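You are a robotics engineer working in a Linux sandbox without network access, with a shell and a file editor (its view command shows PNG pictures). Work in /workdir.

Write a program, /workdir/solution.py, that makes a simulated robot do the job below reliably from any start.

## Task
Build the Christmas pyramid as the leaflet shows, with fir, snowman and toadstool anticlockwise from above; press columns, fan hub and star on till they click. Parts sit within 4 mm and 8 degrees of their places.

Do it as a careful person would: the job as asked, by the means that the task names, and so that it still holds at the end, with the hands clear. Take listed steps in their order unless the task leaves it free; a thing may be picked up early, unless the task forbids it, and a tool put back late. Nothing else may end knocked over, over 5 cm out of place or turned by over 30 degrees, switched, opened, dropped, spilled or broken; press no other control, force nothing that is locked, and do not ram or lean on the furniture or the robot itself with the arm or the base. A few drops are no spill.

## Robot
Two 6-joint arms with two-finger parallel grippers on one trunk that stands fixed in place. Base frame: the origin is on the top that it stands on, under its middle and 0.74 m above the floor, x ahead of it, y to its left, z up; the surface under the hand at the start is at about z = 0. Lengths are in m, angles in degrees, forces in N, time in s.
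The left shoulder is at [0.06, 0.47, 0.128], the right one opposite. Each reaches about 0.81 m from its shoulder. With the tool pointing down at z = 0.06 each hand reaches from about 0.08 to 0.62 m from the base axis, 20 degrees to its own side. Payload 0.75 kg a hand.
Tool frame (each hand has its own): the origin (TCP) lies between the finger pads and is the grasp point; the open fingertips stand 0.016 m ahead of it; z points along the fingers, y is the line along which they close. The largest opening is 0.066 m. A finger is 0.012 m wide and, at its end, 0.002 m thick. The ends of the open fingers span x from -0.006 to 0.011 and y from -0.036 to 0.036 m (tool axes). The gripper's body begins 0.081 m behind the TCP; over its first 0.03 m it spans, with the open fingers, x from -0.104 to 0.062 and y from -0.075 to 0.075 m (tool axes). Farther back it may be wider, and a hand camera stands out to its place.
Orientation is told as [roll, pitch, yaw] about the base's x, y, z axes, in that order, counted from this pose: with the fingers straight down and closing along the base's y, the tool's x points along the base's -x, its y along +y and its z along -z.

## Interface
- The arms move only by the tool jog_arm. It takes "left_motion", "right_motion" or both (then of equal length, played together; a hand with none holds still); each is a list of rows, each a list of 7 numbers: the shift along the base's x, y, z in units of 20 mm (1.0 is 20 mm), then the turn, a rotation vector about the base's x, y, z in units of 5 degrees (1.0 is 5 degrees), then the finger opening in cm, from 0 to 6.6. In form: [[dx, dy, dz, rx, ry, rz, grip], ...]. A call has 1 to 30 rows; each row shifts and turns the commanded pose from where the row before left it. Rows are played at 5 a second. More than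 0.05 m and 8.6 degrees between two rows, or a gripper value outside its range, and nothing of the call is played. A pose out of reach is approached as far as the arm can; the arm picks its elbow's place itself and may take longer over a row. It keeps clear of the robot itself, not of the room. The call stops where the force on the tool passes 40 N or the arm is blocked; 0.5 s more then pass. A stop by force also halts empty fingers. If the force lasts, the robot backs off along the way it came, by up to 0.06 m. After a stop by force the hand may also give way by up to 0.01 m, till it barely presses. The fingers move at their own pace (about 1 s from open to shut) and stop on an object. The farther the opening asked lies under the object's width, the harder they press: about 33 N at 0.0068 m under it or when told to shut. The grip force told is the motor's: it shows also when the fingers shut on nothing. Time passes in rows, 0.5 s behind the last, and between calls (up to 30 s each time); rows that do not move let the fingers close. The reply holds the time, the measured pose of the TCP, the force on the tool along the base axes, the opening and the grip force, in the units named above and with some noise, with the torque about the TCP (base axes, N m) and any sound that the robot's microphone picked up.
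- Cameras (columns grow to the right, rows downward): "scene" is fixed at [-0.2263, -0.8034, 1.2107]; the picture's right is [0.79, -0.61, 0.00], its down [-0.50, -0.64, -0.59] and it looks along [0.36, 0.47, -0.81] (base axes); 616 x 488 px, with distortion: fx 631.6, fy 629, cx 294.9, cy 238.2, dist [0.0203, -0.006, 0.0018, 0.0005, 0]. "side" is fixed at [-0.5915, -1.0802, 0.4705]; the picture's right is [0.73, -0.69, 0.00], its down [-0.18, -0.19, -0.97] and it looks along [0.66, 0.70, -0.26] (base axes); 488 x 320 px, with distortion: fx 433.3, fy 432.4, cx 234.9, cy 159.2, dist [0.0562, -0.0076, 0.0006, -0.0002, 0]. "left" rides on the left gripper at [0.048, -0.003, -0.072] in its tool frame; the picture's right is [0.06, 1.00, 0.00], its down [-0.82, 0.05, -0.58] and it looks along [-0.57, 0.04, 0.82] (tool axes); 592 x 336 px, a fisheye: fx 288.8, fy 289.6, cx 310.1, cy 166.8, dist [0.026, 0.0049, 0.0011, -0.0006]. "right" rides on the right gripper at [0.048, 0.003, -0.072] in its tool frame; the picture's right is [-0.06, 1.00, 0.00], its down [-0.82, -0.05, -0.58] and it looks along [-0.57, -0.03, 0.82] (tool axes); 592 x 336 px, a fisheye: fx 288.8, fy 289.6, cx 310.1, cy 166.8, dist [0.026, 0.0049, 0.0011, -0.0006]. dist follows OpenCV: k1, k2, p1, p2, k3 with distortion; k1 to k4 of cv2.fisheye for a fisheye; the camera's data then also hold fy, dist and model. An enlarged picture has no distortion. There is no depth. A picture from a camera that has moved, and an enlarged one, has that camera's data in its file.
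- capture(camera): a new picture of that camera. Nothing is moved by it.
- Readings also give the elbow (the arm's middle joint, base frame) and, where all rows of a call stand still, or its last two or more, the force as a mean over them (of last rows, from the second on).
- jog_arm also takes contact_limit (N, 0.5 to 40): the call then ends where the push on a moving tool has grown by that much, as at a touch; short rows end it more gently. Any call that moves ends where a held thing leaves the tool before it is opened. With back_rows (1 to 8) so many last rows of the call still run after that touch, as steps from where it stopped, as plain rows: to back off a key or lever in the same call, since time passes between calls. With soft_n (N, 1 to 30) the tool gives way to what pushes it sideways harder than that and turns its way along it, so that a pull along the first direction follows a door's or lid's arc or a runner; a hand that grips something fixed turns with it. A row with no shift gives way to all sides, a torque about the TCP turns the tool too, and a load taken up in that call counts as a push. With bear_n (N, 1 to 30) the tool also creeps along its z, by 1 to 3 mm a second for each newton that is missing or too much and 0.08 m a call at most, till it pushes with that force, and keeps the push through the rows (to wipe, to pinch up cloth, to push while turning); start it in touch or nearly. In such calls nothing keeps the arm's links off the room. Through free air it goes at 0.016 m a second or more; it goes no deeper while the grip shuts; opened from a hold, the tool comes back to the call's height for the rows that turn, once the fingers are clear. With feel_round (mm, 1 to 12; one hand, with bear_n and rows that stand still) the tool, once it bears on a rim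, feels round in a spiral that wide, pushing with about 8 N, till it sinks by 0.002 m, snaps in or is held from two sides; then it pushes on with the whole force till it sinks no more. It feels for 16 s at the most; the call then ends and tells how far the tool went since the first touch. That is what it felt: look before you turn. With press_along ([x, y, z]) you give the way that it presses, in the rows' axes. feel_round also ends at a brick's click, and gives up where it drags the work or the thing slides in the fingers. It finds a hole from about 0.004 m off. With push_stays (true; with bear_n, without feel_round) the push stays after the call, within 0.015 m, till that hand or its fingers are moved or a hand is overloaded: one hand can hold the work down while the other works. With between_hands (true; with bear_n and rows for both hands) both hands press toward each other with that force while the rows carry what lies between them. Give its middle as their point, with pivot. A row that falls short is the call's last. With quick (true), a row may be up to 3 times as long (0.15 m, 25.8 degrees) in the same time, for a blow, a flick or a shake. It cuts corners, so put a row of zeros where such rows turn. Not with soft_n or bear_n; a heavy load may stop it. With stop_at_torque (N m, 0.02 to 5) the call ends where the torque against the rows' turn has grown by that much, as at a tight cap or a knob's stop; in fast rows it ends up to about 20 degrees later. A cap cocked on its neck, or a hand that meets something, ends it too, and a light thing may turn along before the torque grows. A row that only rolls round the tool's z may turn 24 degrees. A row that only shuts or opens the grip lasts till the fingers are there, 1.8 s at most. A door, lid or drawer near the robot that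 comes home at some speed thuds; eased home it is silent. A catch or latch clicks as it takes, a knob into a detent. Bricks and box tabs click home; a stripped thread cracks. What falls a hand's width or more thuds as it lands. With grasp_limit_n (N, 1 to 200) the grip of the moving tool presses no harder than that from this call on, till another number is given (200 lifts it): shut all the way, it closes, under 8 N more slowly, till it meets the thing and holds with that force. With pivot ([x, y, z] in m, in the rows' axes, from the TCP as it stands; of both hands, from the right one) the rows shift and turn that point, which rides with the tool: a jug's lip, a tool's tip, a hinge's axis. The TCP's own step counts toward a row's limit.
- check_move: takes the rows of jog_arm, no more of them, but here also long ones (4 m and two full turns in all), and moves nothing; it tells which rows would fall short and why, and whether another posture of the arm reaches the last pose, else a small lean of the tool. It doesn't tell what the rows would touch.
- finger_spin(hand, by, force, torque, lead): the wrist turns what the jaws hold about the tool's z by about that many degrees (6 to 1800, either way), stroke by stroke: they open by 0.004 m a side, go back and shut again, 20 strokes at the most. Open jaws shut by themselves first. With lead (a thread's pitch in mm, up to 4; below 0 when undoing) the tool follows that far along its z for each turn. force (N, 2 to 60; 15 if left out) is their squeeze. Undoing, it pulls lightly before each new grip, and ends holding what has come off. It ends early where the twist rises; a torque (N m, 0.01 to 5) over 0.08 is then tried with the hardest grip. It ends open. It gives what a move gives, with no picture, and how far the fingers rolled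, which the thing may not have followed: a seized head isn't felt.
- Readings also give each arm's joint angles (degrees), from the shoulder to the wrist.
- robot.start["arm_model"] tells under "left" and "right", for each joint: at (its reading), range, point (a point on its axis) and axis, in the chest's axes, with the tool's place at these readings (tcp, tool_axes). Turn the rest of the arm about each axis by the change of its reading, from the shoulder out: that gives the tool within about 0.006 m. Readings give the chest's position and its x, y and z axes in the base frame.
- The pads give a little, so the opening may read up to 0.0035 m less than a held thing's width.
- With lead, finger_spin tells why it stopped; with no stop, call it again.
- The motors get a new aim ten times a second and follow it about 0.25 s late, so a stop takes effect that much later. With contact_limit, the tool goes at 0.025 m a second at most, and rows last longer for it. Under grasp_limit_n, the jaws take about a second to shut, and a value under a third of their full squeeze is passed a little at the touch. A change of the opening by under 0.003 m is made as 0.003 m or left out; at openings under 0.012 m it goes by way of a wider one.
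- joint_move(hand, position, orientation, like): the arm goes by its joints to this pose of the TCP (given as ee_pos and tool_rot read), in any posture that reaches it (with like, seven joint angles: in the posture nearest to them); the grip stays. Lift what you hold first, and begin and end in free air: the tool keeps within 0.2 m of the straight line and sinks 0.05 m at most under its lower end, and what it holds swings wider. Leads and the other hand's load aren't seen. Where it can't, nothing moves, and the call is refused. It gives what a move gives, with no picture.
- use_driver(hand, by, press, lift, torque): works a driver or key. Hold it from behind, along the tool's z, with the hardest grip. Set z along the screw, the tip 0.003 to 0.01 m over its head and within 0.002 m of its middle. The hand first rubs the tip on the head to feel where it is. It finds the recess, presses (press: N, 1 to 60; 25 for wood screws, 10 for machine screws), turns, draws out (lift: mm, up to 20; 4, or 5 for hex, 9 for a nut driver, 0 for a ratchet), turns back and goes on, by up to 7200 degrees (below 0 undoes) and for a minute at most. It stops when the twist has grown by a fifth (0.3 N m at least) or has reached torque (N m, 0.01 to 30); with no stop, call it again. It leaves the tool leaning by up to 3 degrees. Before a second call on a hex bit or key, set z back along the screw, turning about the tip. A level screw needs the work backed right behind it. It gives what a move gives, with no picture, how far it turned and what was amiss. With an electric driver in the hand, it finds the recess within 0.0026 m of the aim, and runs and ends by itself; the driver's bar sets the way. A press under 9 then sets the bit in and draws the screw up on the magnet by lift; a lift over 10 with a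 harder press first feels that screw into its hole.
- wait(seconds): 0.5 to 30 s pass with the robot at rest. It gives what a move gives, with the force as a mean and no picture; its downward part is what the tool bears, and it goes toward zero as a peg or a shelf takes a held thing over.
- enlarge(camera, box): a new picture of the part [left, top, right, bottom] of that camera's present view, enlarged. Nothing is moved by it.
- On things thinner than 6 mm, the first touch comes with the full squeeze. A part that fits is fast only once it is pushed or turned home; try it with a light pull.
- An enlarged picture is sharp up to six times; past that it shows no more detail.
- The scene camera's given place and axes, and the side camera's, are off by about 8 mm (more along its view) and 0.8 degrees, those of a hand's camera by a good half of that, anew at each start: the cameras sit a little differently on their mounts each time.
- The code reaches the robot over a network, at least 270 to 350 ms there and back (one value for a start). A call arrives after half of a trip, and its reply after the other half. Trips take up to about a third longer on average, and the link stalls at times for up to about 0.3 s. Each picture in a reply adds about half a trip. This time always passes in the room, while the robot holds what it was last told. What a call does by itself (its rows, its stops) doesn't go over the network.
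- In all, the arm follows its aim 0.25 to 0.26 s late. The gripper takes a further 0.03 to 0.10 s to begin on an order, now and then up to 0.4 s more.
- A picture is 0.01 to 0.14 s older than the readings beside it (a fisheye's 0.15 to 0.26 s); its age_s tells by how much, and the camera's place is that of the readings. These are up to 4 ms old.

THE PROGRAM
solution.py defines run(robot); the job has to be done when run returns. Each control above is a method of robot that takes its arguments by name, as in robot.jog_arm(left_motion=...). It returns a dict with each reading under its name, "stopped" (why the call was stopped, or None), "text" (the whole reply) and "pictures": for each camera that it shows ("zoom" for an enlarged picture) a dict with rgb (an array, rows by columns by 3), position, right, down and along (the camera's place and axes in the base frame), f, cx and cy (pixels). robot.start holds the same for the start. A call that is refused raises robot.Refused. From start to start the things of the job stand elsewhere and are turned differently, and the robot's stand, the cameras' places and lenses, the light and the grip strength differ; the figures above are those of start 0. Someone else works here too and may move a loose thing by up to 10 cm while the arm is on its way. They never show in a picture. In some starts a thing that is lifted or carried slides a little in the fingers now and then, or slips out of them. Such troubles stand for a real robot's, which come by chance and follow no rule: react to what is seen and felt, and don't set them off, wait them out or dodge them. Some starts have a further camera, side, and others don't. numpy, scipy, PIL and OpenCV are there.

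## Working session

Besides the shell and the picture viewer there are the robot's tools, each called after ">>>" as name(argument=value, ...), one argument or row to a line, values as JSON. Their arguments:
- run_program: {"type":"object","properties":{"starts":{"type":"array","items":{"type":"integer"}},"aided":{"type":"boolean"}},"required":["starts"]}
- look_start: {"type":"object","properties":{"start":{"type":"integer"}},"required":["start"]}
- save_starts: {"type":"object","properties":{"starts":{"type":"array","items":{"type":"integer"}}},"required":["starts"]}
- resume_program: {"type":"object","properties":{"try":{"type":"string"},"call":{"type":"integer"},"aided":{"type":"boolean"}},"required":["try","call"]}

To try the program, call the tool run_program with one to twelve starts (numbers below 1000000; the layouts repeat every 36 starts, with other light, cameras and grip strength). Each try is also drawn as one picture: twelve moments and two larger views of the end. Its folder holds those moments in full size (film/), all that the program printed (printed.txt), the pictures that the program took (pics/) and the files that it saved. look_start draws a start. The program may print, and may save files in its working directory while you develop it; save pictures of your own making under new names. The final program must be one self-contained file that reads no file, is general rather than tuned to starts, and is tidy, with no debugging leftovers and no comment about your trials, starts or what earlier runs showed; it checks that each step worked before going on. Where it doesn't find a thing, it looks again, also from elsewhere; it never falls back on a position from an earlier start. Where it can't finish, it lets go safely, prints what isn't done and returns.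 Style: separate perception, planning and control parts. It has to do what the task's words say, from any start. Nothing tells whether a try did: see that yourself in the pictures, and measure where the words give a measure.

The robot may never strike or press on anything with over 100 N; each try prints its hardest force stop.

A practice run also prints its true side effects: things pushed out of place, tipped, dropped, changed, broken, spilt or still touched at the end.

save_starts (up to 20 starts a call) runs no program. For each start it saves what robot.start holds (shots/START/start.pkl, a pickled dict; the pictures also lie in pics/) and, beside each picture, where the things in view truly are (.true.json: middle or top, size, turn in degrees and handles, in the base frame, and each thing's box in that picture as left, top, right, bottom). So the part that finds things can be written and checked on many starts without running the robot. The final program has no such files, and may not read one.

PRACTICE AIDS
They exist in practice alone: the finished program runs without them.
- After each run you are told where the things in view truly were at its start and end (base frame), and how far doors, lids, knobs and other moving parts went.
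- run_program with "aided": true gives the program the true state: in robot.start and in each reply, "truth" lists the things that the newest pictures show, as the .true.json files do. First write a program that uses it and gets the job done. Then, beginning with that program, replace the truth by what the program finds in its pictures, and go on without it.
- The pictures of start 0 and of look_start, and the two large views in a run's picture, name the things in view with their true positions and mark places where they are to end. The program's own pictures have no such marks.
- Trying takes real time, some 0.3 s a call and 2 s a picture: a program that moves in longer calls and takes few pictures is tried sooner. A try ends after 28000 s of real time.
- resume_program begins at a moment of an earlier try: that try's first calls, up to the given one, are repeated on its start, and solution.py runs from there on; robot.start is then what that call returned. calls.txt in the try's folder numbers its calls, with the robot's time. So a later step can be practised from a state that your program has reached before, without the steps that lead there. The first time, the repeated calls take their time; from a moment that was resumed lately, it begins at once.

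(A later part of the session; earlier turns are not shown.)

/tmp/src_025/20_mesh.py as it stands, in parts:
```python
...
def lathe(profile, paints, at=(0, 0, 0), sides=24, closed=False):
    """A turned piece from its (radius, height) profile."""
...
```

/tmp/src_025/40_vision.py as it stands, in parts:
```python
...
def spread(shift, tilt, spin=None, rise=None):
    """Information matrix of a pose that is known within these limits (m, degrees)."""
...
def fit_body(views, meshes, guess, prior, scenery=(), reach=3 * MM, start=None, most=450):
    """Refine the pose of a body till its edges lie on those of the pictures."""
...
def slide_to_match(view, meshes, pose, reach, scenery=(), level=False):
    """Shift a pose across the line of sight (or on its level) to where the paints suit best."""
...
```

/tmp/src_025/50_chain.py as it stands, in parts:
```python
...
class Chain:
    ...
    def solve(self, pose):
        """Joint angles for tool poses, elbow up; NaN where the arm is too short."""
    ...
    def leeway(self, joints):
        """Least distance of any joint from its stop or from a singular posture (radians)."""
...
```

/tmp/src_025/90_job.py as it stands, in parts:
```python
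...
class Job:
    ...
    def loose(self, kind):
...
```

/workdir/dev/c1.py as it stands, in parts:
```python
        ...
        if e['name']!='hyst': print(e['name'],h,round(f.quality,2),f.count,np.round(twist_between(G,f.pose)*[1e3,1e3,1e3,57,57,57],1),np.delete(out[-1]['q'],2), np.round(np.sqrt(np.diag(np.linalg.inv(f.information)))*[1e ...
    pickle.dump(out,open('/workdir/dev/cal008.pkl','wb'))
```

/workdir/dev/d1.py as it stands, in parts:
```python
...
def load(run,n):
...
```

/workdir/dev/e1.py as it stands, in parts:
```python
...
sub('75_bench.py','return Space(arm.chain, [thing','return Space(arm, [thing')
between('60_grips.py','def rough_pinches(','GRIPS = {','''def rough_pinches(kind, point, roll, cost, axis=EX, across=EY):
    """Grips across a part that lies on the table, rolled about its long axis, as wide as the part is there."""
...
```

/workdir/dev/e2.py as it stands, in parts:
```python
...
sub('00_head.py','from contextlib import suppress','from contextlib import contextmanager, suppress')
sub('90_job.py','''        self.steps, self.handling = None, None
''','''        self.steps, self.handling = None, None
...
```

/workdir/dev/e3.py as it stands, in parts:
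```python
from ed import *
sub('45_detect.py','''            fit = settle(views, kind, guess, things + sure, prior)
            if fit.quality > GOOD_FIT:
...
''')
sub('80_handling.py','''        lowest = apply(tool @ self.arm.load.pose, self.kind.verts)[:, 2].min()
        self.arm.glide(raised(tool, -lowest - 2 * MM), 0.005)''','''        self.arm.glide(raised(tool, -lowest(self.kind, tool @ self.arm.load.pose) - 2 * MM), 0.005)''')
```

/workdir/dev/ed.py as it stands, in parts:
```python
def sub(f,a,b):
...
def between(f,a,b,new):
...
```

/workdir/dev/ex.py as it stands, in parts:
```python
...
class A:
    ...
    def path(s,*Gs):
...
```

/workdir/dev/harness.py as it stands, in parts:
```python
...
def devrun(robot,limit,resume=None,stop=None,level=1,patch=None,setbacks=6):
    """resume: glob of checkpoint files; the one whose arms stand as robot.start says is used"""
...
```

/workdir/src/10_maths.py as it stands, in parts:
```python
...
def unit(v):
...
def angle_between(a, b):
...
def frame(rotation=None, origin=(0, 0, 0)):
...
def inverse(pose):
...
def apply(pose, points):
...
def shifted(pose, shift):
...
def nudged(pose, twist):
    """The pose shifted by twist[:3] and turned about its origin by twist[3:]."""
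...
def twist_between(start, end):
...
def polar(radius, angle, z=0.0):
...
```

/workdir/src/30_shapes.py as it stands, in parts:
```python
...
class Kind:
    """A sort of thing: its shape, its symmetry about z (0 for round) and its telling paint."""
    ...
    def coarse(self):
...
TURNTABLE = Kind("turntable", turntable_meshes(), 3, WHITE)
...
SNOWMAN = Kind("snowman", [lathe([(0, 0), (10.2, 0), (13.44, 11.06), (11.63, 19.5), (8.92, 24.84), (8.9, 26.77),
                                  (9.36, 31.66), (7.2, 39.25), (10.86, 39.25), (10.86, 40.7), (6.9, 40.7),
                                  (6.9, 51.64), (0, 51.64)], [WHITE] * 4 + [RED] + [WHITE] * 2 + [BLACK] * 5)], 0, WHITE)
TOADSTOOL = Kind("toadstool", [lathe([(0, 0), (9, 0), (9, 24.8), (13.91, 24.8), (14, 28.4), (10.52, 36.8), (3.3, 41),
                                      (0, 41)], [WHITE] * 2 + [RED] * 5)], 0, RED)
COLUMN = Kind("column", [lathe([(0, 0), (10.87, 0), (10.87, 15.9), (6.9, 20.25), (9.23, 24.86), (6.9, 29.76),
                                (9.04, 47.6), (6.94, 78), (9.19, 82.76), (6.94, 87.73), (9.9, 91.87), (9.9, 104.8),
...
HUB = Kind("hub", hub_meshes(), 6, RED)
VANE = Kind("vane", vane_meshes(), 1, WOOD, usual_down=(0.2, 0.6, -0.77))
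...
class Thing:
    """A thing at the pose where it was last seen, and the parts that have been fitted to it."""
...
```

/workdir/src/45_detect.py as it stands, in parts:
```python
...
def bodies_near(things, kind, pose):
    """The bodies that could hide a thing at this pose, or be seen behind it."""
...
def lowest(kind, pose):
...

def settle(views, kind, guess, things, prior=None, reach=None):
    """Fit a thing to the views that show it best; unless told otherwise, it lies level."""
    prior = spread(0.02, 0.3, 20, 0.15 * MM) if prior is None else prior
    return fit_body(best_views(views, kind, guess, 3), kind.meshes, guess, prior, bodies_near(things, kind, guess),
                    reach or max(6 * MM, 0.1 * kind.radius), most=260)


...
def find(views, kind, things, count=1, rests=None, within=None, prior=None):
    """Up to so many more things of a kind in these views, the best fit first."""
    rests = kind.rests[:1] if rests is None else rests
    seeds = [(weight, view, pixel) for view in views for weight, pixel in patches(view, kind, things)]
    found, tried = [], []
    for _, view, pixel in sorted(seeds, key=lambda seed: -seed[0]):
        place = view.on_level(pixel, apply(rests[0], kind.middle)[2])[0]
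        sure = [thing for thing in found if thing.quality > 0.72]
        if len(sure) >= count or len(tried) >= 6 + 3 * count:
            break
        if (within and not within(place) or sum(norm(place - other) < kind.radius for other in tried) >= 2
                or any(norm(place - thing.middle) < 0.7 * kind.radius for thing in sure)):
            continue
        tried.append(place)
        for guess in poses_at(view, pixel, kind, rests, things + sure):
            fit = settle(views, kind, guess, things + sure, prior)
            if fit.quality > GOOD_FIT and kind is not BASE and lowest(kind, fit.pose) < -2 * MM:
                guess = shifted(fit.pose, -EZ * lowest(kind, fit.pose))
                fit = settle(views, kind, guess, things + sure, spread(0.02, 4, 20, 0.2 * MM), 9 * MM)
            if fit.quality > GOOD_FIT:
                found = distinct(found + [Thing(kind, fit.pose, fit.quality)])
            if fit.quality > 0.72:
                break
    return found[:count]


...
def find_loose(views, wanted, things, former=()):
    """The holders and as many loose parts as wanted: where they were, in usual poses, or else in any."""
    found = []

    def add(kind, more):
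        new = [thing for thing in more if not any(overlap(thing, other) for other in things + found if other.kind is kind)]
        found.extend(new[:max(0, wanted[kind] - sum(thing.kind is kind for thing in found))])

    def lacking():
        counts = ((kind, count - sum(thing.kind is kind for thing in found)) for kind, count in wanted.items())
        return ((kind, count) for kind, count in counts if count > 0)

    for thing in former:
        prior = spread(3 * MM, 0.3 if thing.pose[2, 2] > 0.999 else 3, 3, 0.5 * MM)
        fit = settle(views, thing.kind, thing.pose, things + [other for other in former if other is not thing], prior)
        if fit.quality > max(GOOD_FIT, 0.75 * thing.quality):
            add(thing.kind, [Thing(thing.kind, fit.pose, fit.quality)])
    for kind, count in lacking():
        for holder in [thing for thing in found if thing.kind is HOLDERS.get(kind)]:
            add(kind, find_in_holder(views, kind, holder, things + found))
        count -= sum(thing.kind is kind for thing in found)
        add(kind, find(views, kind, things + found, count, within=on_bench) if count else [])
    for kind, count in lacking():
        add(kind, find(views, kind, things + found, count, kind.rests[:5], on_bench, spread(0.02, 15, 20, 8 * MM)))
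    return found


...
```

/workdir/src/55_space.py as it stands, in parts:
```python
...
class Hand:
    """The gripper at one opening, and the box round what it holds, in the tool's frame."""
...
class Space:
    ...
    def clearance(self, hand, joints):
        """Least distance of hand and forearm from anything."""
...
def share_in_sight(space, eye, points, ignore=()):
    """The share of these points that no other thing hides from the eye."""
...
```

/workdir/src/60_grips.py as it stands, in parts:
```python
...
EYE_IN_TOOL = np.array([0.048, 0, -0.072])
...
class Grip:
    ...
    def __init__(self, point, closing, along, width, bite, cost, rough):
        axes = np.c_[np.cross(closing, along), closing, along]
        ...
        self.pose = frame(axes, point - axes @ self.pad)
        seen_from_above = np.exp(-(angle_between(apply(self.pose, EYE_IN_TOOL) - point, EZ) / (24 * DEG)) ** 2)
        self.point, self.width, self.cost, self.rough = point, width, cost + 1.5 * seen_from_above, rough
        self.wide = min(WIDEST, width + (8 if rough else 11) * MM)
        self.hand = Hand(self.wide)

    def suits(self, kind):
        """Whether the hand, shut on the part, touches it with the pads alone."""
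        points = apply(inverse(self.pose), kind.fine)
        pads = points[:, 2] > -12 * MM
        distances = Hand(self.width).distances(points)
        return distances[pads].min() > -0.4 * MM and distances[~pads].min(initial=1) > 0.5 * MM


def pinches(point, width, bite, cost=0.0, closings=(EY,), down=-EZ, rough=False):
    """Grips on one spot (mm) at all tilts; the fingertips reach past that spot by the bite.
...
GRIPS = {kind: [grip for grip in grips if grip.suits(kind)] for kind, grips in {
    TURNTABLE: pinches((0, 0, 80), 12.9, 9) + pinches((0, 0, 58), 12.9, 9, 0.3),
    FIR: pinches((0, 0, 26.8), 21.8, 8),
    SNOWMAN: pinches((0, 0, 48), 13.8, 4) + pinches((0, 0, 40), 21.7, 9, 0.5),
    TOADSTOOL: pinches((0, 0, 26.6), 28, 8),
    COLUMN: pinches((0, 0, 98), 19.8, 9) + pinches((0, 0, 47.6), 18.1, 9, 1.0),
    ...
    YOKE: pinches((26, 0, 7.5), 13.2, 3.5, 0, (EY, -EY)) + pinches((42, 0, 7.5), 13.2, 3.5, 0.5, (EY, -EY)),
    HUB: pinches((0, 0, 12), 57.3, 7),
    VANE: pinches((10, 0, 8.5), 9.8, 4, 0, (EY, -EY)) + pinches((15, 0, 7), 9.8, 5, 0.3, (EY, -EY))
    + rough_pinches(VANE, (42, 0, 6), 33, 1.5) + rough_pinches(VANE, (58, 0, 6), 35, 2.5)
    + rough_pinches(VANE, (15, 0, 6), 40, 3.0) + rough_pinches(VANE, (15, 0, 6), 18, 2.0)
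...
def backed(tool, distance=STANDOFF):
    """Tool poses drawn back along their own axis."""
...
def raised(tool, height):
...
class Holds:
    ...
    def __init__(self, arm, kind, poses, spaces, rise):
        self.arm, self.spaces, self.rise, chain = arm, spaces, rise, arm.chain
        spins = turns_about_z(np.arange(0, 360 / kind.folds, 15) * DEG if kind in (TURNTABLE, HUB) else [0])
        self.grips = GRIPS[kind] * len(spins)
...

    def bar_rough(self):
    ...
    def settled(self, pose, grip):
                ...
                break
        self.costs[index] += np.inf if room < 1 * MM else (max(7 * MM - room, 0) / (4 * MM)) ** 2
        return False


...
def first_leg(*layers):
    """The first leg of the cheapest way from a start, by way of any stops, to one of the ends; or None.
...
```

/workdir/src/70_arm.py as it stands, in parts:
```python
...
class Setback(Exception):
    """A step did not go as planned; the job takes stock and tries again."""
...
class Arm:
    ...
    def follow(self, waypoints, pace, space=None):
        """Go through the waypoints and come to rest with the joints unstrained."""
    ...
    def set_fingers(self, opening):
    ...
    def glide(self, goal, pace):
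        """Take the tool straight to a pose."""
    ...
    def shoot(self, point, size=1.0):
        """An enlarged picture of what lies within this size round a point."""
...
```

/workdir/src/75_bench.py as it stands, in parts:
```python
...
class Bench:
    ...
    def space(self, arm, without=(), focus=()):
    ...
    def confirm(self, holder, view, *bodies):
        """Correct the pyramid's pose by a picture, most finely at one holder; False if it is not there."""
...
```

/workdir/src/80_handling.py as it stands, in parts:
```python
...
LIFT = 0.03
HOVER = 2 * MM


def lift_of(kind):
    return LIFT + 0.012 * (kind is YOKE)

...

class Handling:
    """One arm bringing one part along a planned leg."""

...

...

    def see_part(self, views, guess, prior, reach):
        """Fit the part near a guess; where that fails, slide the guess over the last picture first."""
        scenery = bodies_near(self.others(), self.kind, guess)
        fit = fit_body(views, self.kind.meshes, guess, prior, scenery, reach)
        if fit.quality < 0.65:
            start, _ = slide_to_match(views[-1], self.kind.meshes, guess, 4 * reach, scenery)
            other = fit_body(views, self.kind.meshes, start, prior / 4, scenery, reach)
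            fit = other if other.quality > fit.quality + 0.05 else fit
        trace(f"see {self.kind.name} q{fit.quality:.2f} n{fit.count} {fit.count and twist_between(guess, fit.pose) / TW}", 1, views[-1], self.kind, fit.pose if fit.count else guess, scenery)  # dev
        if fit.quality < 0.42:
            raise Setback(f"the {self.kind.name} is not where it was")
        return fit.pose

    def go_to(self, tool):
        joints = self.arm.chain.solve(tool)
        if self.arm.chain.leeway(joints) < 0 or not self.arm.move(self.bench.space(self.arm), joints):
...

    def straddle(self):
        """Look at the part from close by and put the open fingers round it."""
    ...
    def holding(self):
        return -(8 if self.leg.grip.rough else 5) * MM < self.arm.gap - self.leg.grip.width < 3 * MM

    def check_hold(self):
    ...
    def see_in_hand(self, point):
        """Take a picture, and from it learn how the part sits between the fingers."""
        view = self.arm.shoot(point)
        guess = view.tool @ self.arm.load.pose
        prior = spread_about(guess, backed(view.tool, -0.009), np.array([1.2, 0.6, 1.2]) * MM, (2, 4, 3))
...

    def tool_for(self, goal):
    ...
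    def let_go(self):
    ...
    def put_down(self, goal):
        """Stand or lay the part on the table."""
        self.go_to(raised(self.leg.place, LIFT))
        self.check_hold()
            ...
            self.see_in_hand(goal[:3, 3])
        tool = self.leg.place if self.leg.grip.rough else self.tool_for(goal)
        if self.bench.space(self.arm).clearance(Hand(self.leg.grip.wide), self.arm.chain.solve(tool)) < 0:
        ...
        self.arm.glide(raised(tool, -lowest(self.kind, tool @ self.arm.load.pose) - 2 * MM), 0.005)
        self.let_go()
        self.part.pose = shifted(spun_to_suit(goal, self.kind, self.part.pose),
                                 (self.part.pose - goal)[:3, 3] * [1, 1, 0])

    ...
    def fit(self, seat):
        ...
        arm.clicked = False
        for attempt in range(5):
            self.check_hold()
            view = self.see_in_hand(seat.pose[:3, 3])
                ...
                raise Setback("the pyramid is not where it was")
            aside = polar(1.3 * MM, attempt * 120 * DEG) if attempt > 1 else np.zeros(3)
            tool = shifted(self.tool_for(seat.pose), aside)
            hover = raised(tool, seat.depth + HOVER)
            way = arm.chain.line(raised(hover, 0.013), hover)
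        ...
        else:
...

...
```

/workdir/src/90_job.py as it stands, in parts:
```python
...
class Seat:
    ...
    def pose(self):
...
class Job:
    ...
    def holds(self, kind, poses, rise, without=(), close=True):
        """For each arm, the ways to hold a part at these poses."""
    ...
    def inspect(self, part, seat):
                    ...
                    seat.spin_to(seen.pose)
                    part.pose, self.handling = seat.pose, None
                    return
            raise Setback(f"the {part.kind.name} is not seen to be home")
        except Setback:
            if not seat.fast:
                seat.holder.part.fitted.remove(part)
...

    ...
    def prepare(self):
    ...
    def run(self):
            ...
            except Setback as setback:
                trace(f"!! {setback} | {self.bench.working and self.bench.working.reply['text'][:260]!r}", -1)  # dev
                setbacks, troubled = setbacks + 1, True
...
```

```bash
cd /workdir/dev; cat > /tmp/e.py <<'E'
import sys; sys.path.insert(0,'/workdir/dev')
from ed import *
between('30_shapes.py','TOADSTOOL = Kind(','COLUMN = Kind(','''TOADSTOOL = Kind("toadstool", [lathe([(0, 0), (9.09, 0), (8.86, 12), (6.11, 24.8), (13.9, 24.8), (13.9, 28.5), (12.4, 32.5),
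                                      (10.6, 36), (7.5, 38.7), (3.8, 40.6), (0, 41)], [WHITE] * 3 + [RED] * 7)], 0, RED)
''')
# detection: keep found things on the table
sub('45_detect.py','''def settle(views''','''def grounded(kind, pose):
    """The pose set onto the table, unless it is clearly above it."""
    height = lowest(kind, pose)
    return shifted(pose, -EZ * height) if height < 3 * MM else pose


def settle(views''')
sub('45_detect.py','''                guess = shifted(fit.pose, -EZ * lowest(kind, fit.pose))
                fit = settle(views, kind, guess, things + sure, spread(0.02, 4, 20, 0.2 * MM), 9 * MM)''','''                fit = settle(views, kind, grounded(kind, fit.pose), things + sure, spread(0.02, 4, 20, 0.2 * MM), 9 * MM)''')
sub('45_detect.py','''        prior = spread(3 * MM, 0.3 if thing.pose[2, 2] > 0.999 else 3, 3, 0.5 * MM)
        fit = settle(views, thing.kind, thing.pose, things + [other for other in former if other is not thing], prior)
''','''        prior = spread(3 * MM, 0.3 if thing.pose[2, 2] > 0.999 else 3, 3, 0.15 * MM)
        others = things + [other for other in former if other is not thing]
        fit = settle(views, thing.kind, grounded(thing.kind, thing.pose), others, prior)
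''')
sub('45_detect.py','''on_bench, spread(0.02, 15, 20, 8 * MM)))
    return found''','''on_bench, spread(0.02, 15, 20, 8 * MM)))
    return [Thing(thing.kind, grounded(thing.kind, thing.pose), thing.quality) for thing in found]''')
# grips
sub('60_grips.py','''        seen_from_above = np.exp(-(angle_between(apply(self.pose, EYE_IN_TOOL) - point, EZ) / (24 * DEG)) ** 2)
        self.point, self.width, self.cost, self.rough = point, width, cost + 1.5 * seen_from_above, rough
''','''        self.slant = angle_between(apply(self.pose, EYE_IN_TOOL) - point, EZ)
        self.point, self.width, self.rough = point, width, rough
        self.cost = cost + 2 * np.exp(-(self.slant / (24 * DEG)) ** 2)
''')
sub('60_grips.py','''        """Whether the hand, shut on the part, touches it with the pads alone."""
        points = apply(inverse(self.pose), kind.fine)
        pads = points[:, 2] > -12 * MM
        distances = Hand(self.width).distances(points)
        return distances[pads].min() > -0.4 * MM and distances[~pads].min(initial=1) > 0.5 * MM
''','''        """Whether the hand, shut on the part, touches it with the pads alone, and its foot can be made out."""
        points = apply(inverse(self.pose), kind.fine)
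        pads = points[:, 2] > -12 * MM
        distances = Hand(self.width).distances(points)
        near_miss = min(Hand(self.width + 4 * MM).distances(points + np.array([x, 0, -1.5]) * MM).min() for x in (-1.5, 1.5))
        return (distances[pads].min() > -0.4 * MM and distances[~pads].min(initial=1) > 0.5 * MM and near_miss > 0
                and (kind is not TOADSTOOL or self.slant > 25 * DEG))
''')
sub('60_grips.py','''    SNOWMAN: pinches((0, 0, 48), 13.8, 4) +''','''    SNOWMAN: pinches((0, 0, 48.5), 13.8, 3.5) +''')
sub('60_grips.py','''    HUB: pinches((0, 0, 12), 57.3, 7),
    VANE: pinches((10, 0, 8.5), 9.8, 4, 0, (EY, -EY)) + pinches((15, 0, 7), 9.8, 5, 0.3, (EY, -EY))
''','''    HUB: pinches((0, 0, 12), 57.3, 7) + pinches((0, 0, 15), 57.3, 5, 1.0),
    VANE: pinches((10, 0, 8.5), 9.8, 4) + pinches((15, 0, 7), 9.8, 5, 0.3)
    + pinches((10, 0, 8.5), 9.8, 4, 1.0, (-EY,)) + pinches((15, 0, 7), 9.8, 5, 1.3, (-EY,))
''')
sub('60_grips.py','''        self.arm, self.spaces, self.rise, chain = arm, spaces, rise, arm.chain
''','''        self.arm, self.kind, self.poses, self.spaces, self.rise, chain = arm, kind, poses, spaces, rise, arm.chain
''')
sub('60_grips.py','''        self.costs[index] += np.inf if room < 1 * MM else (max(7 * MM - room, 0) / (4 * MM)) ** 2
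        return False
''','''        self.costs[index] += np.inf if room < 1 * MM else (max(7 * MM - room, 0) / (4 * MM)) ** 2 + self.hidden(pose, tool)
        return False

    def hidden(self, pose, tool):
        """A cost for whatever stands between the hand's camera and the lifted part."""
        points = apply(raised(self.poses[pose], self.rise), self.kind.coarse[::len(self.kind.coarse) // 25 + 1])
        return 14 * (1 - share_in_sight(self.spaces[pose], apply(raised(tool, self.rise), EYE_IN_TOOL), points))
''')
# handling
between('80_handling.py','    def see_part(','    def go_to(','''    def see_part(self, views, guess, prior, reach):
        """Fit the part near a guess; where that fails, slide the guess over the last picture first."""
        scenery = bodies_near(self.others(), self.kind, guess)
        fit = fit_body(views, self.kind.meshes, guess, prior, scenery, reach)
        if fit.quality < 0.65:
            start, _ = slide_to_match(views[-1], self.kind.meshes, guess, 4 * reach, scenery)
            other = fit_body(views, self.kind.meshes, start, prior / 4, scenery, reach)
            fit = other if other.quality > fit.quality + 0.05 else fit
        latest = fit_body(views[-1:], self.kind.meshes, fit.pose, spread(0.5 * MM, 1), scenery, MM) if fit.count else fit
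        trace(f"see {self.kind.name} q{fit.quality:.2f} {latest.quality:.2f} n{fit.count} {fit.count and twist_between(guess, fit.pose) / TW}", 1, views[-1], self.kind, fit.pose if fit.count else guess, scenery)  # dev
        if fit.quality < 0.36 or latest.quality < 0.25:
            raise Setback(f"the {self.kind.name} is not where it was")
        return fit.pose

''')
sub('80_handling.py','''        view = self.arm.shoot(point)
        guess = view.tool''','''        if self.kind is VANE and self.arm.gap < 10 * MM:
            self.arm.load.pose = squared_up(self.arm.load.pose)
        view = self.arm.shoot(point)
        guess = view.tool''')
sub('80_handling.py','''class Handling:''','''def squared_up(held):
    """A vane's pose in the tool once the pads have rolled its shank flat between them."""
    across = held[1, :3] * np.sign(held[1, 1])
    shank = np.array([15, 0, 6]) * MM
    return held @ frame(None, shank) @ frame(rot(EX * np.arctan2(across[2], across[1])), (0, 0, 0)) @ frame(None, -shank)


class Handling:''')
between('80_handling.py','        tool = self.leg.place if self.leg.grip.rough','        self.let_go()\n        self.part.pose = shifted(spun','''        space, twist = self.bench.space(arm), twist_between(self.leg.place, self.tool_for(goal))
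        for share in (1, 0.6, 0.3, 0):
            tool = nudged(self.leg.place, share * twist)
            tool = raised(tool, -lowest(self.kind, tool @ arm.load.pose))
            postures = arm.chain.solve(np.array([tool, backed(tool)]))
            if arm.chain.leeway(postures).min() > 0 and min(space.clearance(grip.hand, each) for each in postures) > 0:
                break
        arm.glide(raised(tool, -2 * MM), 0.005)
''')
sub('80_handling.py','''        """Stand or lay the part on the table."""
''','''        """Stand or lay the part on the table, as nearly in the goal's pose as there is room for."""
        arm, grip = self.arm, self.leg.grip
''')
sub('80_handling.py','''HOVER = 2 * MM
''','''HOVER = 2 * MM

# Where to try for a seat, one after the other: toward the camera, since depth is seen least well, and across.
TRIALS = np.array([(0, 0), (1.0, 0), (-1.0, 0), (2.1, 0), (0.5, 1.2), (0.5, -1.2), (-2.1, 0)]) * MM
''')
sub('80_handling.py','for attempt in range(5):\n            self.check_hold()','for toward, across in TRIALS:\n            self.check_hold()')
sub('80_handling.py','''            aside = polar(1.3 * MM, attempt * 120 * DEG) if attempt > 1 else np.zeros(3)
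            tool = shifted(self.tool_for(seat.pose), aside)
''','''            sight = unit((view.eye - seat.pose[:3, 3]) * [1, 1, 0])
            tool = shifted(self.tool_for(seat.pose), toward * sight + across * np.cross(EZ, sight))
''')
sub('90_job.py','''                    part.pose, self.handling = seat.pose, None
                    return
''','''                    part.pose, self.handling = seat.pose, None
                    if part.kind in (TURNTABLE, HUB):
                        self.bench.confirm(part, views[-1])
                    return
''')
E
python3 /tmp/e.py && cat > /tmp/t.py <<'E'
import sys; sys.path.insert(0,'/workdir/dev')
from eng import *
for k,gs in GRIPS.items():
    d={}
    for g in gs: d.setdefault((tuple((g.point*1e3).round()),round(g.width*1e3)),[]).append(round(np.arccos(-g.pose[2,2])/DEG*np.sign(g.pose[2,0])))
    print(k.name,len(gs),[(p[0][0].item(),p[0][2].item(),p[1],len(v),min(v),max(v)) for p,v in d.items()])
h=inverse([g for g in GRIPS[VANE] if g.rough and abs(g.width-.013)<.001][2].pose); print(h,squared_up(h))
E
cp /tmp/t.py t4.py; timeout 100 python3 t4.py
```

```text
turntable 33 [(0.0, 80.0, 13, 19, -90, 90), (0.0, 58.0, 13, 14, -90, 90)]
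fir 19 [(0.0, 27.0, 22, 19, -90, 90)]
snowman 33 [(0.0, 48.0, 14, 14, -80, 70), (0.0, 40.0, 22, 19, -90, 90)]
toadstool 14 [(0.0, 27.0, 28, 14, -90, 90)]
column 38 [(0.0, 98.0, 20, 19, -90, 90), (0.0, 48.0, 18, 19, -90, 90)]
taper 38 [(0.0, 48.0, 14, 19, -90, 90), (0.0, 36.0, 14, 19, -90, 90)]
yoke 42 [(26.0, 8.0, 13, 20, -60, 50), (42.0, 8.0, 13, 22, -60, 50)]
hub 38 [(0.0, 12.0, 57, 19, -90, 90), (0.0, 15.0, 57, 19, -90, 90)]
vane 118 [(10.0, 8.0, 10, 27, -90, 90), (15.0, 7.0, 10, 21, -90, 90), (42.0, 6.0, 32, 18, -59, 59), (58.0, 6.0, 41, 18, -60, 60), (15.0, 6.0, 15, 17, -62, 62), (15.0, 6.0, 13, 15, -55, 55), (13.0, 10.0, 36, 2, -30, 30)]
star 105 [(0.0, 8.0, 18, 7, -90, 90), (0.0, 22.0, 22, 9, -90, 90), (0.0, 34.0, 10, 19, -90, 90), (0.0, 7.0, 18, 70, -140, 140)]
[[-0.841  0.167 -0.514  0.02 ]
 [ 0.     0.951  0.309 -0.002]
 [ 0.54   0.26  -0.8    0.007]
 [ 0.     0.     0.     1.   ]] [[-0.841 -0.    -0.54   0.02 ]
 [ 0.     1.     0.     0.   ]
 [ 0.54   0.    -0.841  0.007]
 [ 0.     0.     0.     1.   ]]
```

```bash
cd /workdir/dev; sed -i 's/and near_miss > 0$/and near_miss > -1/' ../src/60_grips.py; timeout 100 python3 t4.py | head -10; sed -i 's/and near_miss > -1$/and near_miss > 0/' ../src/60_grips.py
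```

```text
turntable 35 [(0.0, 80.0, 13, 19, -90, 90), (0.0, 58.0, 13, 16, -90, 90)]
fir 19 [(0.0, 27.0, 22, 19, -90, 90)]
snowman 37 [(0.0, 48.0, 14, 18, -90, 80), (0.0, 40.0, 22, 19, -90, 90)]
toadstool 14 [(0.0, 27.0, 28, 14, -90, 90)]
column 38 [(0.0, 98.0, 20, 19, -90, 90), (0.0, 48.0, 18, 19, -90, 90)]
taper 38 [(0.0, 48.0, 14, 19, -90, 90), (0.0, 36.0, 14, 19, -90, 90)]
yoke 43 [(26.0, 8.0, 13, 21, -60, 50), (42.0, 8.0, 13, 22, -60, 50)]
hub 38 [(0.0, 12.0, 57, 19, -90, 90), (0.0, 15.0, 57, 19, -90, 90)]
vane 138 [(10.0, 8.0, 10, 27, -90, 90), (15.0, 7.0, 10, 23, -90, 90), (42.0, 6.0, 32, 18, -59, 59), (58.0, 6.0, 41, 18, -60, 60), (15.0, 6.0, 15, 17, -62, 62), (15.0, 6.0, 13, 17, -55, 55), (13.0, 10.0, 36, 18, -70, 70)]
star 106 [(0.0, 8.0, 18, 7, -90, 90), (0.0, 22.0, 22, 10, -90, 90), (0.0, 34.0, 10, 19, -90, 90), (0.0, 7.0, 18, 70, -140, 140)]
```

```bash
cd /workdir/dev; cat > /tmp/e.py <<'E'
import sys; sys.path.insert(0,'/workdir/dev')
from ed import *
sub('60_grips.py','''and near_miss > 0
                and (kind''','''
                and (self.rough or near_miss > 0) and (kind''')
sub('60_grips.py','0.5 * MM \n','0.5 * MM\n')
sub('80_handling.py','self.leg.grip.width < 3 * MM','self.leg.grip.width < 8 * MM')
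sub('90_job.py',"reply['text'][:260]!r}","reply['stopped']}")
E
python3 /tmp/e.py; cat > ../solution.py <<'E'
import sys; sys.path.insert(0,'/workdir/dev')
from harness import *
import eng
def experiment(job):
    job.prepare(); b=job.bench
    tray=next(t for t in b.things if t.kind is TRAY); part=next(t for t in b.loose(VANE) if t.pose[2,3]>.022)
    def see(arm,spot,name):
        v=arm.shoot(spot); sc=[t.body for t in b.things if t is not tray and t is not part]+[(VANE.meshes,part.pose if arm.load is None else v.tool@arm.load.pose)]
        f=fit_body([v],TRAY.meshes,tray.pose,spread(2*MM,.3,2,1*MM),sc,3*MM)
        g=fit_body([v],TRAY.meshes,tray.pose,spread(2*MM,5,2,6*MM),sc,8*MM)
        at=apply(inverse(tray.pose),spot0)
        eng.trace(f"{name} rest q{f.quality:.2f} n{f.count} {twist_between(tray.pose,f.pose)/TW} free q{g.quality:.2f} slot {(apply(g.pose,at)-spot0)*1e3}",0,v,TRAY,f.pose)
        return f
    for trial,(err,rock) in enumerate([((0,0),0),((3,0),0),((3,0),1),((0,4),0),((0,4),1),((-3,0),0),((-3,0),1)]):
        hs=job.holds(VANE,[part.pose],LIFT,[part]); h=hs[0].bar_rough(); h.costs+=np.array([abs(g.slant-50*DEG)*3 for g in h.grips])[:,None]
        leg=first_leg([h],[h]); H=Handling(b,part,leg); arm=H.arm
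        mid=frame(None,EZ*-.008); H.in_part=mid@frame(rot(np.r_[err,0]*DEG),(0,0,0))@inverse(mid)@H.in_part
        try:
            H.straddle(); spot0=part.pose[:3,3].copy(); spot=apply(arm.tool,leg.grip.pad)
            tray.pose=see(arm,spot,f"T{trial} {err} {rock} before").pose
            held=inverse(arm.tool)@part.pose; arm.set_fingers(0.); arm.load=Thing(VANE,held); t0=arm.tool
            if rock:
                pivot=frame(part.pose[:3,:3],spot0-EZ*.006)
                leans=[(0,0),(1,0),(-1,0),(0,0),(0,1),(0,-1),(0,0),(1,0),(-1,0),(0,0),(0,1),(0,-1),(0,0)]
                tools=[raised(pivot@frame(rot(np.r_[l,0]*4*DEG),(0,0,0))@inverse(pivot)@t0,i*MM) for i,l in enumerate(leans)]
                arm.follow(arm.chain.solve(np.array(tools)),0.01)
            else: arm.glide(raised(t0,.012),.008)
            see(arm,spot,f"   up {(arm.tool-t0)[:3,3]*1e3}")
            arm.glide(t0,.005); arm.load=None; arm.set_fingers(leg.grip.wide); arm.glide(backed(arm.tool),.012)
        except Setback as e: print('!!',e); break
    raise KeyboardInterrupt('done')
def run(robot):
    devrun(robot,900,level=0,patch=experiment)
E
```

```text
(no output)
```

>>> run_program(
  starts=[4,9,18],
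)

```text
start 4: the program ran to its end; ended at 361 s after 153 calls; force stops 0; side effects: none; picture: runs/029_start4/film.png
truly, at the start (base frame, m): round pyramid base middle [0.379, 0.016, 0.023], turned -98.0 degrees; spindle turntable middle [0.186, -0.369, 0.068], turned -57.0 degrees; little fir middle [0.538, -0.394, 0.028], turned 97.0 degrees; little snowman middle [0.058, -0.147, 0.026], turned -155.0 degrees; little toadstool middle [0.296, -0.479, 0.021], turned -150.0 degrees; thin taper middle [0.334, -0.384, 0.04], turned -94.0 degrees; thin taper middle [0.389, -0.388, 0.04], turned -94.0 degrees; thin taper middle [0.444, -0.391, 0.04], turned -94.0 degrees; three-armed yoke middle [0.422, -0.207, 0.006], turned -96.0 degrees; fan vane middle [0.424, 0.464, 0.008], turned -161.0 degrees; fan vane middle [0.477, 0.39, 0.03], turned 0.0 degrees; fan vane middle [0.177, 0.352, 0.008], turned 113.0 degrees; fan vane middle [0.384, 0.186, 0.008], turned -19.0 degrees; fan vane middle [0.313, 0.343, 0.008], turned -14.0 degrees; fan vane middle [0.267, 0.425, 0.008], turned -124.0 degrees; turned column middle [0.338, -0.328, 0.078], turned -94.0 degrees
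truly, at the end (base frame, m): round pyramid base middle [0.379, 0.016, 0.023], turned -98.0 degrees; spindle turntable middle [0.186, -0.369, 0.068], turned -57.0 degrees; little fir middle [0.538, -0.394, 0.028], turned 97.0 degrees; little snowman middle [0.058, -0.147, 0.026], turned -155.0 degrees; little toadstool middle [0.296, -0.479, 0.021], turned -150.0 degrees; thin taper middle [0.334, -0.384, 0.04], turned -94.0 degrees; thin taper middle [0.389, -0.388, 0.04], turned -94.0 degrees; thin taper middle [0.444, -0.391, 0.04], turned -94.0 degrees; three-armed yoke middle [0.422, -0.207, 0.006], turned -96.0 degrees; fan vane middle [0.424, 0.464, 0.008], turned -161.0 degrees; fan vane middle [0.478, 0.394, 0.03], turned -2.0 degrees; fan vane middle [0.177, 0.352, 0.008], turned 113.0 degrees; fan vane middle [0.384, 0.186, 0.008], turned -19.0 degrees; fan vane middle [0.313, 0.343, 0.008], turned -14.0 degrees; fan vane middle [0.267, 0.425, 0.008], turned -124.0 degrees; turned column middle [0.338, -0.328, 0.078], turned -94.0 degrees
  182 stock [('rack', 0.61), ('tray', 0.73), ('turntable', 0.78), ('yoke', 0.83), ('hub', 0.65), ('column', 0.67), ('column', 0.64), ('column', 0.63), ('taper', 0.89), ('taper', 0.87), ('taper', 0.8), ('vane', 0.77), ('vane', 0.83), ('vane', 0.78), ('vane', 0.78), ('vane', 0.69), ('vane', 0.69), ('star', 0.66), ('toadstool', 0.64), ('fir', 0.82), ('snowman', 0.76)] missing []
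  213 T0 (0, 0) 0 before rest q0.90 n283 [ 0.9  0.6 -3.1  0.1  0.2 -0.2] free q0.91 slot [ 0.9  0.3 -2.6] [3]
  218    up [-0.8  0.7 10.2] rest q0.87 n352 [-0.7  1.   0.2  0.1  0.5  0.8] free q0.88 slot [-1.6  0.9  0.7] [4]
  232 T1 (3, 0) 0 before rest q0.93 n200 [-0.2  1.1  0.1  0.1  0.1  0.1] free q0.92 slot [-0.5  0.9  0.7] [7]
  237    up [-1.1  0.3 11.1] rest q0.89 n370 [-0.6  0.3 -0.   0.   0.5  0.8] free q0.90 slot [-1.6  0.2  0.5] [8]
  251 T2 (3, 0) 1 before rest q0.94 n199 [ 0.2  0.1 -0.3  0.1  0.1  0. ] free q0.93 slot [ 0.1 -0.2  0.1] [11]
  263    up [ 0.4  0.7 12.5] rest q0.88 n352 [-0.1  0.9  0.5  0.2  0.5  0.2] free q0.90 slot [-0.3  0.6  1.1] [12]
  277 T3 (0, 4) 0 before rest q0.92 n303 [-0.7  0.5  0.   0.1  0.1  0.2] free q0.92 slot [-1.1  0.4  0.3] [15]
  282    up [-1.   0.5  8.8] rest q0.67 n363 [ 1.8  2.3  1.6  1.2 -0.6 -0.8] free q0.92 slot [-1.4 -0.8  8.7] [16]
  296 T4 (0, 4) 1 before rest q0.92 n285 [-0.5  0.3  0.1  0.1  0.1 -0.2] free q0.91 slot [-0.3  0.   0.5] [19]
  308    up [ 0.   0.2 12.3] rest q0.88 n389 [0.  1.2 0.  0.1 0.4 0.3] free q0.88 slot [-0.3  1.   0.6] [20]
  322 T5 (-3, 0) 0 before rest q0.90 n294 [ 0.5  1.  -0.2  0.1  0.2 -0.1] free q0.90 slot [0.5 0.8 0. ] [23]
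  327    up [-2.5  2.   7.8] rest q0.48 n372 [-0.1  0.4  1.5  0.  -0.4 -2. ] free q0.83 slot [-3.2  2.6  8.1] [24]
  341 T6 (-3, 0) 1 before rest q0.88 n297 [-0.8  1.3  0.4  0.   0.2 -1. ] free q0.88 slot [0.4 0.8 0.6] [27]
  353    up [-0.9  1.1 12.2] rest q0.89 n368 [-0.9  1.8  0.1  0.1  0.3  0.3] free q0.88 slot [-1.1  1.9  0.2] [28]
stopped: done
calls 153 real 506 cpu 35

start 9: the program ran to its end; ended at 373 s after 156 calls; force stops 0; side effects: none; picture: runs/029_start9/film.png
truly, at the start (base frame, m): round pyramid base middle [0.34, 0.02, 0.023], turned -90.0 degrees; spindle turntable middle [0.154, -0.157, 0.068], turned 170.0 degrees; little fir middle [0.194, -0.271, 0.028], turned 149.0 degrees; little snowman middle [0.283, -0.296, 0.026], turned -180.0 degrees; little toadstool middle [0.254, -0.235, 0.021], turned -174.0 degrees; thin taper middle [0.354, -0.413, 0.04], turned -96.0 degrees; thin taper middle [0.409, -0.419, 0.04], turned -96.0 degrees; thin taper middle [0.464, -0.425, 0.04], turned -96.0 degrees; three-armed yoke middle [0.418, -0.217, 0.006], turned -158.0 degrees; fan vane middle [0.298, 0.313, 0.008], turned 143.0 degrees; fan vane middle [0.36, 0.17, 0.008], turned -174.0 degrees; fan vane middle [0.439, 0.43, 0.008], turned -67.0 degrees; fan vane middle [0.449, 0.344, 0.03], turned 5.0 degrees; fan vane middle [0.159, 0.267, 0.008], turned 170.0 degrees; fan vane middle [0.297, 0.458, 0.008], turned 70.0 degrees; turned column middle [0.36, -0.357, 0.078], turned -96.0 degrees
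truly, at the end (base frame, m): round pyramid base middle [0.34, 0.02, 0.023], turned -90.0 degrees; spindle turntable middle [0.154, -0.157, 0.068], turned 170.0 degrees; little fir middle [0.194, -0.271, 0.028], turned 149.0 degrees; little snowman middle [0.283, -0.296, 0.026], turned -180.0 degrees; little toadstool middle [0.254, -0.235, 0.021], turned -174.0 degrees; thin taper middle [0.354, -0.413, 0.04], turned -96.0 degrees; thin taper middle [0.409, -0.419, 0.04], turned -96.0 degrees; thin taper middle [0.464, -0.425, 0.04], turned -96.0 degrees; three-armed yoke middle [0.418, -0.217, 0.006], turned -158.0 degrees; fan vane middle [0.298, 0.313, 0.008], turned 143.0 degrees; fan vane middle [0.36, 0.17, 0.008], turned -174.0 degrees; fan vane middle [0.439, 0.43, 0.008], turned -67.0 degrees; fan vane middle [0.447, 0.348, 0.03], turned 5.0 degrees; fan vane middle [0.159, 0.267, 0.008], turned 170.0 degrees; fan vane middle [0.297, 0.458, 0.008], turned 70.0 degrees; turned column middle [0.36, -0.357, 0.078], turned -96.0 degrees
  192 stock [('rack', 0.71), ('tray', 0.74), ('turntable', 0.73), ('yoke', 0.8), ('hub', 0.61), ('column', 0.71), ('column', 0.67), ('column', 0.67), ('taper', 0.92), ('taper', 0.88), ('taper', 0.87), ('vane', 0.82), ('vane', 0.85), ('vane', 0.85), ('vane', 0.84), ('vane', 0.83), ('vane', 0.74), ('star', 0.63), ('toadstool', 0.64), ('fir', 0.77), ('snowman', 0.72)] missing []
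  218 T0 (0, 0) 0 before rest q0.86 n287 [ 1.8  0.8 -1.4 -0.   0.2 -0.1] free q0.88 slot [0.9 0.7 0.4] [3]
  224    up [-0.1 -0.4 11.4] rest q0.85 n413 [ 0.3  0.5 -0.9  0.3  0.2  0.3] free q0.81 slot [ 0.6  0.3 -0.8] [4]
  243 T1 (3, 0) 0 before rest q0.90 n288 [ 0.   1.5 -0.1 -0.4  0.1 -0.2] free q0.90 slot [-0.8  1.2  1.6] [7]
  247    up [-0.8 -0.2 11.3] rest q0.90 n291 [-0.8  1.3  0.  -0.4 -0.   0.2] free q0.90 slot [-1.3  2.8  0.6] [8]
  262 T2 (3, 0) 1 before rest q0.84 n251 [0.1 1.4 0.  0.2 0.2 0.3] free q0.84 slot [0.1 0.3 0.3] [11]
  274    up [-0.9  0.1 12. ] rest q0.89 n401 [-0.7 -0.4 -0.   0.9  0.   0.6] free q0.89 slot [-0.7 -0.7 -0.1] [12]
  288 T3 (0, 4) 0 before rest q0.93 n272 [-0.4 -0.1 -0.2 -0.  -0.  -0.1] free q0.93 slot [-0.2 -0.  -0.5] [15]
  293    up [-0.5  0.1 11.1] rest q0.89 n380 [ 0.1 -0.   0.1 -0.4 -0.1 -0.3] free q0.90 slot [0.  0.3 0.2] [16]
  308 T4 (0, 4) 1 before rest q0.91 n272 [-0.1 -0.2  0.1 -0.  -0.  -0.1] free q0.91 slot [-0.3 -0.3  0.4] [19]
  320    up [-0.8  0.3 12.7] rest q0.91 n389 [-1.   0.6  0.2 -0.4 -0.1 -0.1] free q0.90 slot [-1.1  0.9  0.2] [20]
  334 T5 (-3, 0) 0 before rest q0.81 n244 [-0.7  0.8 -0.1  0.1  0.1  0. ] free q0.81 slot [-0.5 -0.4 -0.2] [23]
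  339    up [-0.8 -0.3 11.1] rest q0.89 n402 [-0.2 -1.2 -0.2  0.9  0.1  0.7] free q0.89 slot [-0.2 -1.5 -0.2] [24]
  353 T6 (-3, 0) 1 before rest q0.80 n248 [-0.1 -0.1  0.   0.1  0.1  0.1] free q0.80 slot [ 0.5  0.1 -0.8] [27]
  365    up [-0.9  0.5 11.3] rest q0.88 n407 [-0.6  0.5  0.1  0.8  0.1  0.6] free q0.89 slot [-0.6  0.2  0. ] [28]
stopped: done
calls 156 real 504 cpu 30

start 18: the program ran to its end; ended at 563 s after 213 calls; force stops 0; side effects: none; picture: runs/029_start18/film.png
truly, at the start (base frame, m): round pyramid base middle [0.38, 0.056, 0.023], turned -89.0 degrees; spindle turntable middle [0.279, -0.169, 0.068], turned -122.0 degrees; little fir middle [0.304, -0.287, 0.028], turned 13.0 degrees; little snowman middle [0.073, -0.155, 0.026], turned 35.0 degrees; little toadstool middle [0.345, -0.467, 0.021], turned 29.0 degrees; thin taper middle [0.457, -0.408, 0.04], turned -95.0 degrees; thin taper middle [0.511, -0.413, 0.04], turned -95.0 degrees; thin taper middle [0.566, -0.418, 0.04], turned -95.0 degrees; three-armed yoke middle [0.436, -0.19, 0.006], turned -88.0 degrees; fan vane middle [0.22, 0.373, 0.008], turned 84.0 degrees; fan vane middle [0.447, 0.181, 0.012], turned 14.0 degrees; fan vane middle [0.357, 0.331, 0.03], turned 172.0 degrees; fan vane middle [0.539, 0.473, 0.008], turned 9.0 degrees; fan vane middle [0.208, 0.045, 0.008], turned -92.0 degrees; fan vane middle [0.383, 0.477, 0.008], turned -10.0 degrees; turned column middle [0.462, -0.352, 0.078], turned -95.0 degrees
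truly, at the end (base frame, m): round pyramid base middle [0.38, 0.056, 0.023], turned -89.0 degrees; spindle turntable middle [0.279, -0.169, 0.068], turned -122.0 degrees; little fir middle [0.304, -0.287, 0.028], turned 13.0 degrees; little snowman middle [0.073, -0.155, 0.026], turned 35.0 degrees; little toadstool middle [0.345, -0.467, 0.021], turned 29.0 degrees; thin taper middle [0.457, -0.408, 0.04], turned -95.0 degrees; thin taper middle [0.511, -0.413, 0.04], turned -95.0 degrees; thin taper middle [0.566, -0.418, 0.04], turned -95.0 degrees; three-armed yoke middle [0.436, -0.19, 0.006], turned -88.0 degrees; fan vane middle [0.22, 0.373, 0.008], turned 84.0 degrees; fan vane middle [0.447, 0.181, 0.012], turned 14.0 degrees; fan vane middle [0.356, 0.329, 0.031], turned 172.0 degrees; fan vane middle [0.539, 0.473, 0.008], turned 9.0 degrees; fan vane middle [0.208, 0.045, 0.008], turned -92.0 degrees; fan vane middle [0.383, 0.477, 0.008], turned -10.0 degrees; turned column middle [0.462, -0.352, 0.078], turned -95.0 degrees
, ('star', 0.62), ('toadstool', 0.7), ('fir', 0.76)] missing ['tray', 'yoke', 'hub', 'vane', 'snowman']
  276 base anew q0.78 0.78 [ 0.8 -0.4 -0.3  0.  -0.2  0.1]
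  276 stock [('rack', 0.8), ('turntable', 0.66), ('column', 0.68), ('column', 0.77), ('column', 0.79), ('taper', 0.92), ('taper', 0.93), ('taper', 0.89), ('vane', 0.65), ('star', 0.58), ('toadstool', 0.63), ('fir', 0.68), ('hub', 0.69), ('vane', 0.54)] missing ['tray', 'yoke', 'vane', 'snowman']
  362 base anew q0.73 0.73 [-0.1  1.3 -0.3 -0.3  0.2  0. ]
  362 stock [('rack', 0.9), ('turntable', 0.63), ('column', 0.68), ('column', 0.65), ('column', 0.76), ('taper', 0.89), ('taper', 0.96), ('taper', 0.85), ('vane', 0.61), ('star', 0.54), ('toadstool', 0.7), ('fir', 0.82), ('hub', 0.68), ('vane', 0.67), ('tray', 0.58), ('vane', 0.59), ('vane', 0.64), ('vane', 0.57), ('snowman', 0.75)] missing ['yoke', 'vane']
  414 T0 (0, 0) 0 before rest q0.65 n339 [-2.3  2.1 -2.4 -0.3 -0.5  0.1] free q0.65 slot [-2.6  2.3 -2.6] [3]
  418    up [ 0.   0.5 12.5] rest q0.62 n419 [-0.2 -0.2 -0.2 -0.1 -0.2  0. ] free q0.63 slot [-0.2 -0.   0. ] [4]
  432 T1 (3, 0) 0 before rest q0.72 n358 [ 0.2 -0.3 -0.1 -0.1 -0.2  0.1] free q0.73 slot [ 0.1 -0.2 -0.1] [7]
  437    up [-0.1  0.2 12.4] rest q0.80 n425 [-0.7 -0.6  0.3 -0.1 -0.2  0.1] free q0.84 slot [-1.  -1.6  0.2] [8]
  452 T2 (3, 0) 1 before rest q0.82 n324 [-0.1 -0.8 -0.1 -0.2 -0.1  0.3] free q0.82 slot [-0.2 -0.7 -0.2] [11]
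  464    up [-0.1 -0.  11.4] rest q0.64 n416 [-1.  -0.7  0.2 -0.1 -0.1 -0.3] free q0.67 slot [-1.3 -1.6  0. ] [12]
  478 T3 (0, 4) 0 before rest q0.75 n320 [-0.2 -0.6  0.2 -0.  -0.1 -0.4] free q0.75 slot [-0.3 -0.4  0.2] [15]
  483    up [-0.3  1.1 11.9] rest q0.69 n409 [ 0.   0.   0.2 -0.2  0.   0. ] free q0.69 slot [-0.1  0.1  0.1] [16]
  498 T4 (0, 4) 1 before rest q0.72 n314 [ 0.1  0.1 -0.1  0.  -0.1 -0. ] free q0.72 slot [ 0.   0.  -0.1] [19]
  510    up [ 0.1 -0.5 12. ] rest q0.61 n414 [ 0.3 -0.8  0.2 -0.2  0.  -0.3] free q0.62 slot [ 0.3 -0.5  0.2] [20]
  524 T5 (-3, 0) 0 before rest q0.76 n316 [-0.5 -0.4  0.1 -0.  -0.  -0.3] free q0.76 slot [-0.5 -0.5  0.1] [23]
  529    up [-0.7  0.4  9.4] rest q0.06 n387 [-1.7  1.9  0.5  0.  -0.   0.5] free q0.85 slot [-0.2  0.3  8.7] [24]
  544 T6 (-3, 0) 1 before rest q0.79 n302 [-0.2  0.4  0.3 -0.  -0.1  0.1] free q0.79 slot [-0.5 -0.5  0.1] [27]
  556    up [ 0.2 -0.2 11.5] rest q0.67 n385 [ 0.  -0.4  0.  -0.2 -0.1  0.2] free q0.68 slot [-0.1 -0.4 -0. ] [28]
stopped: done
calls 213 real 890 cpu 265
```

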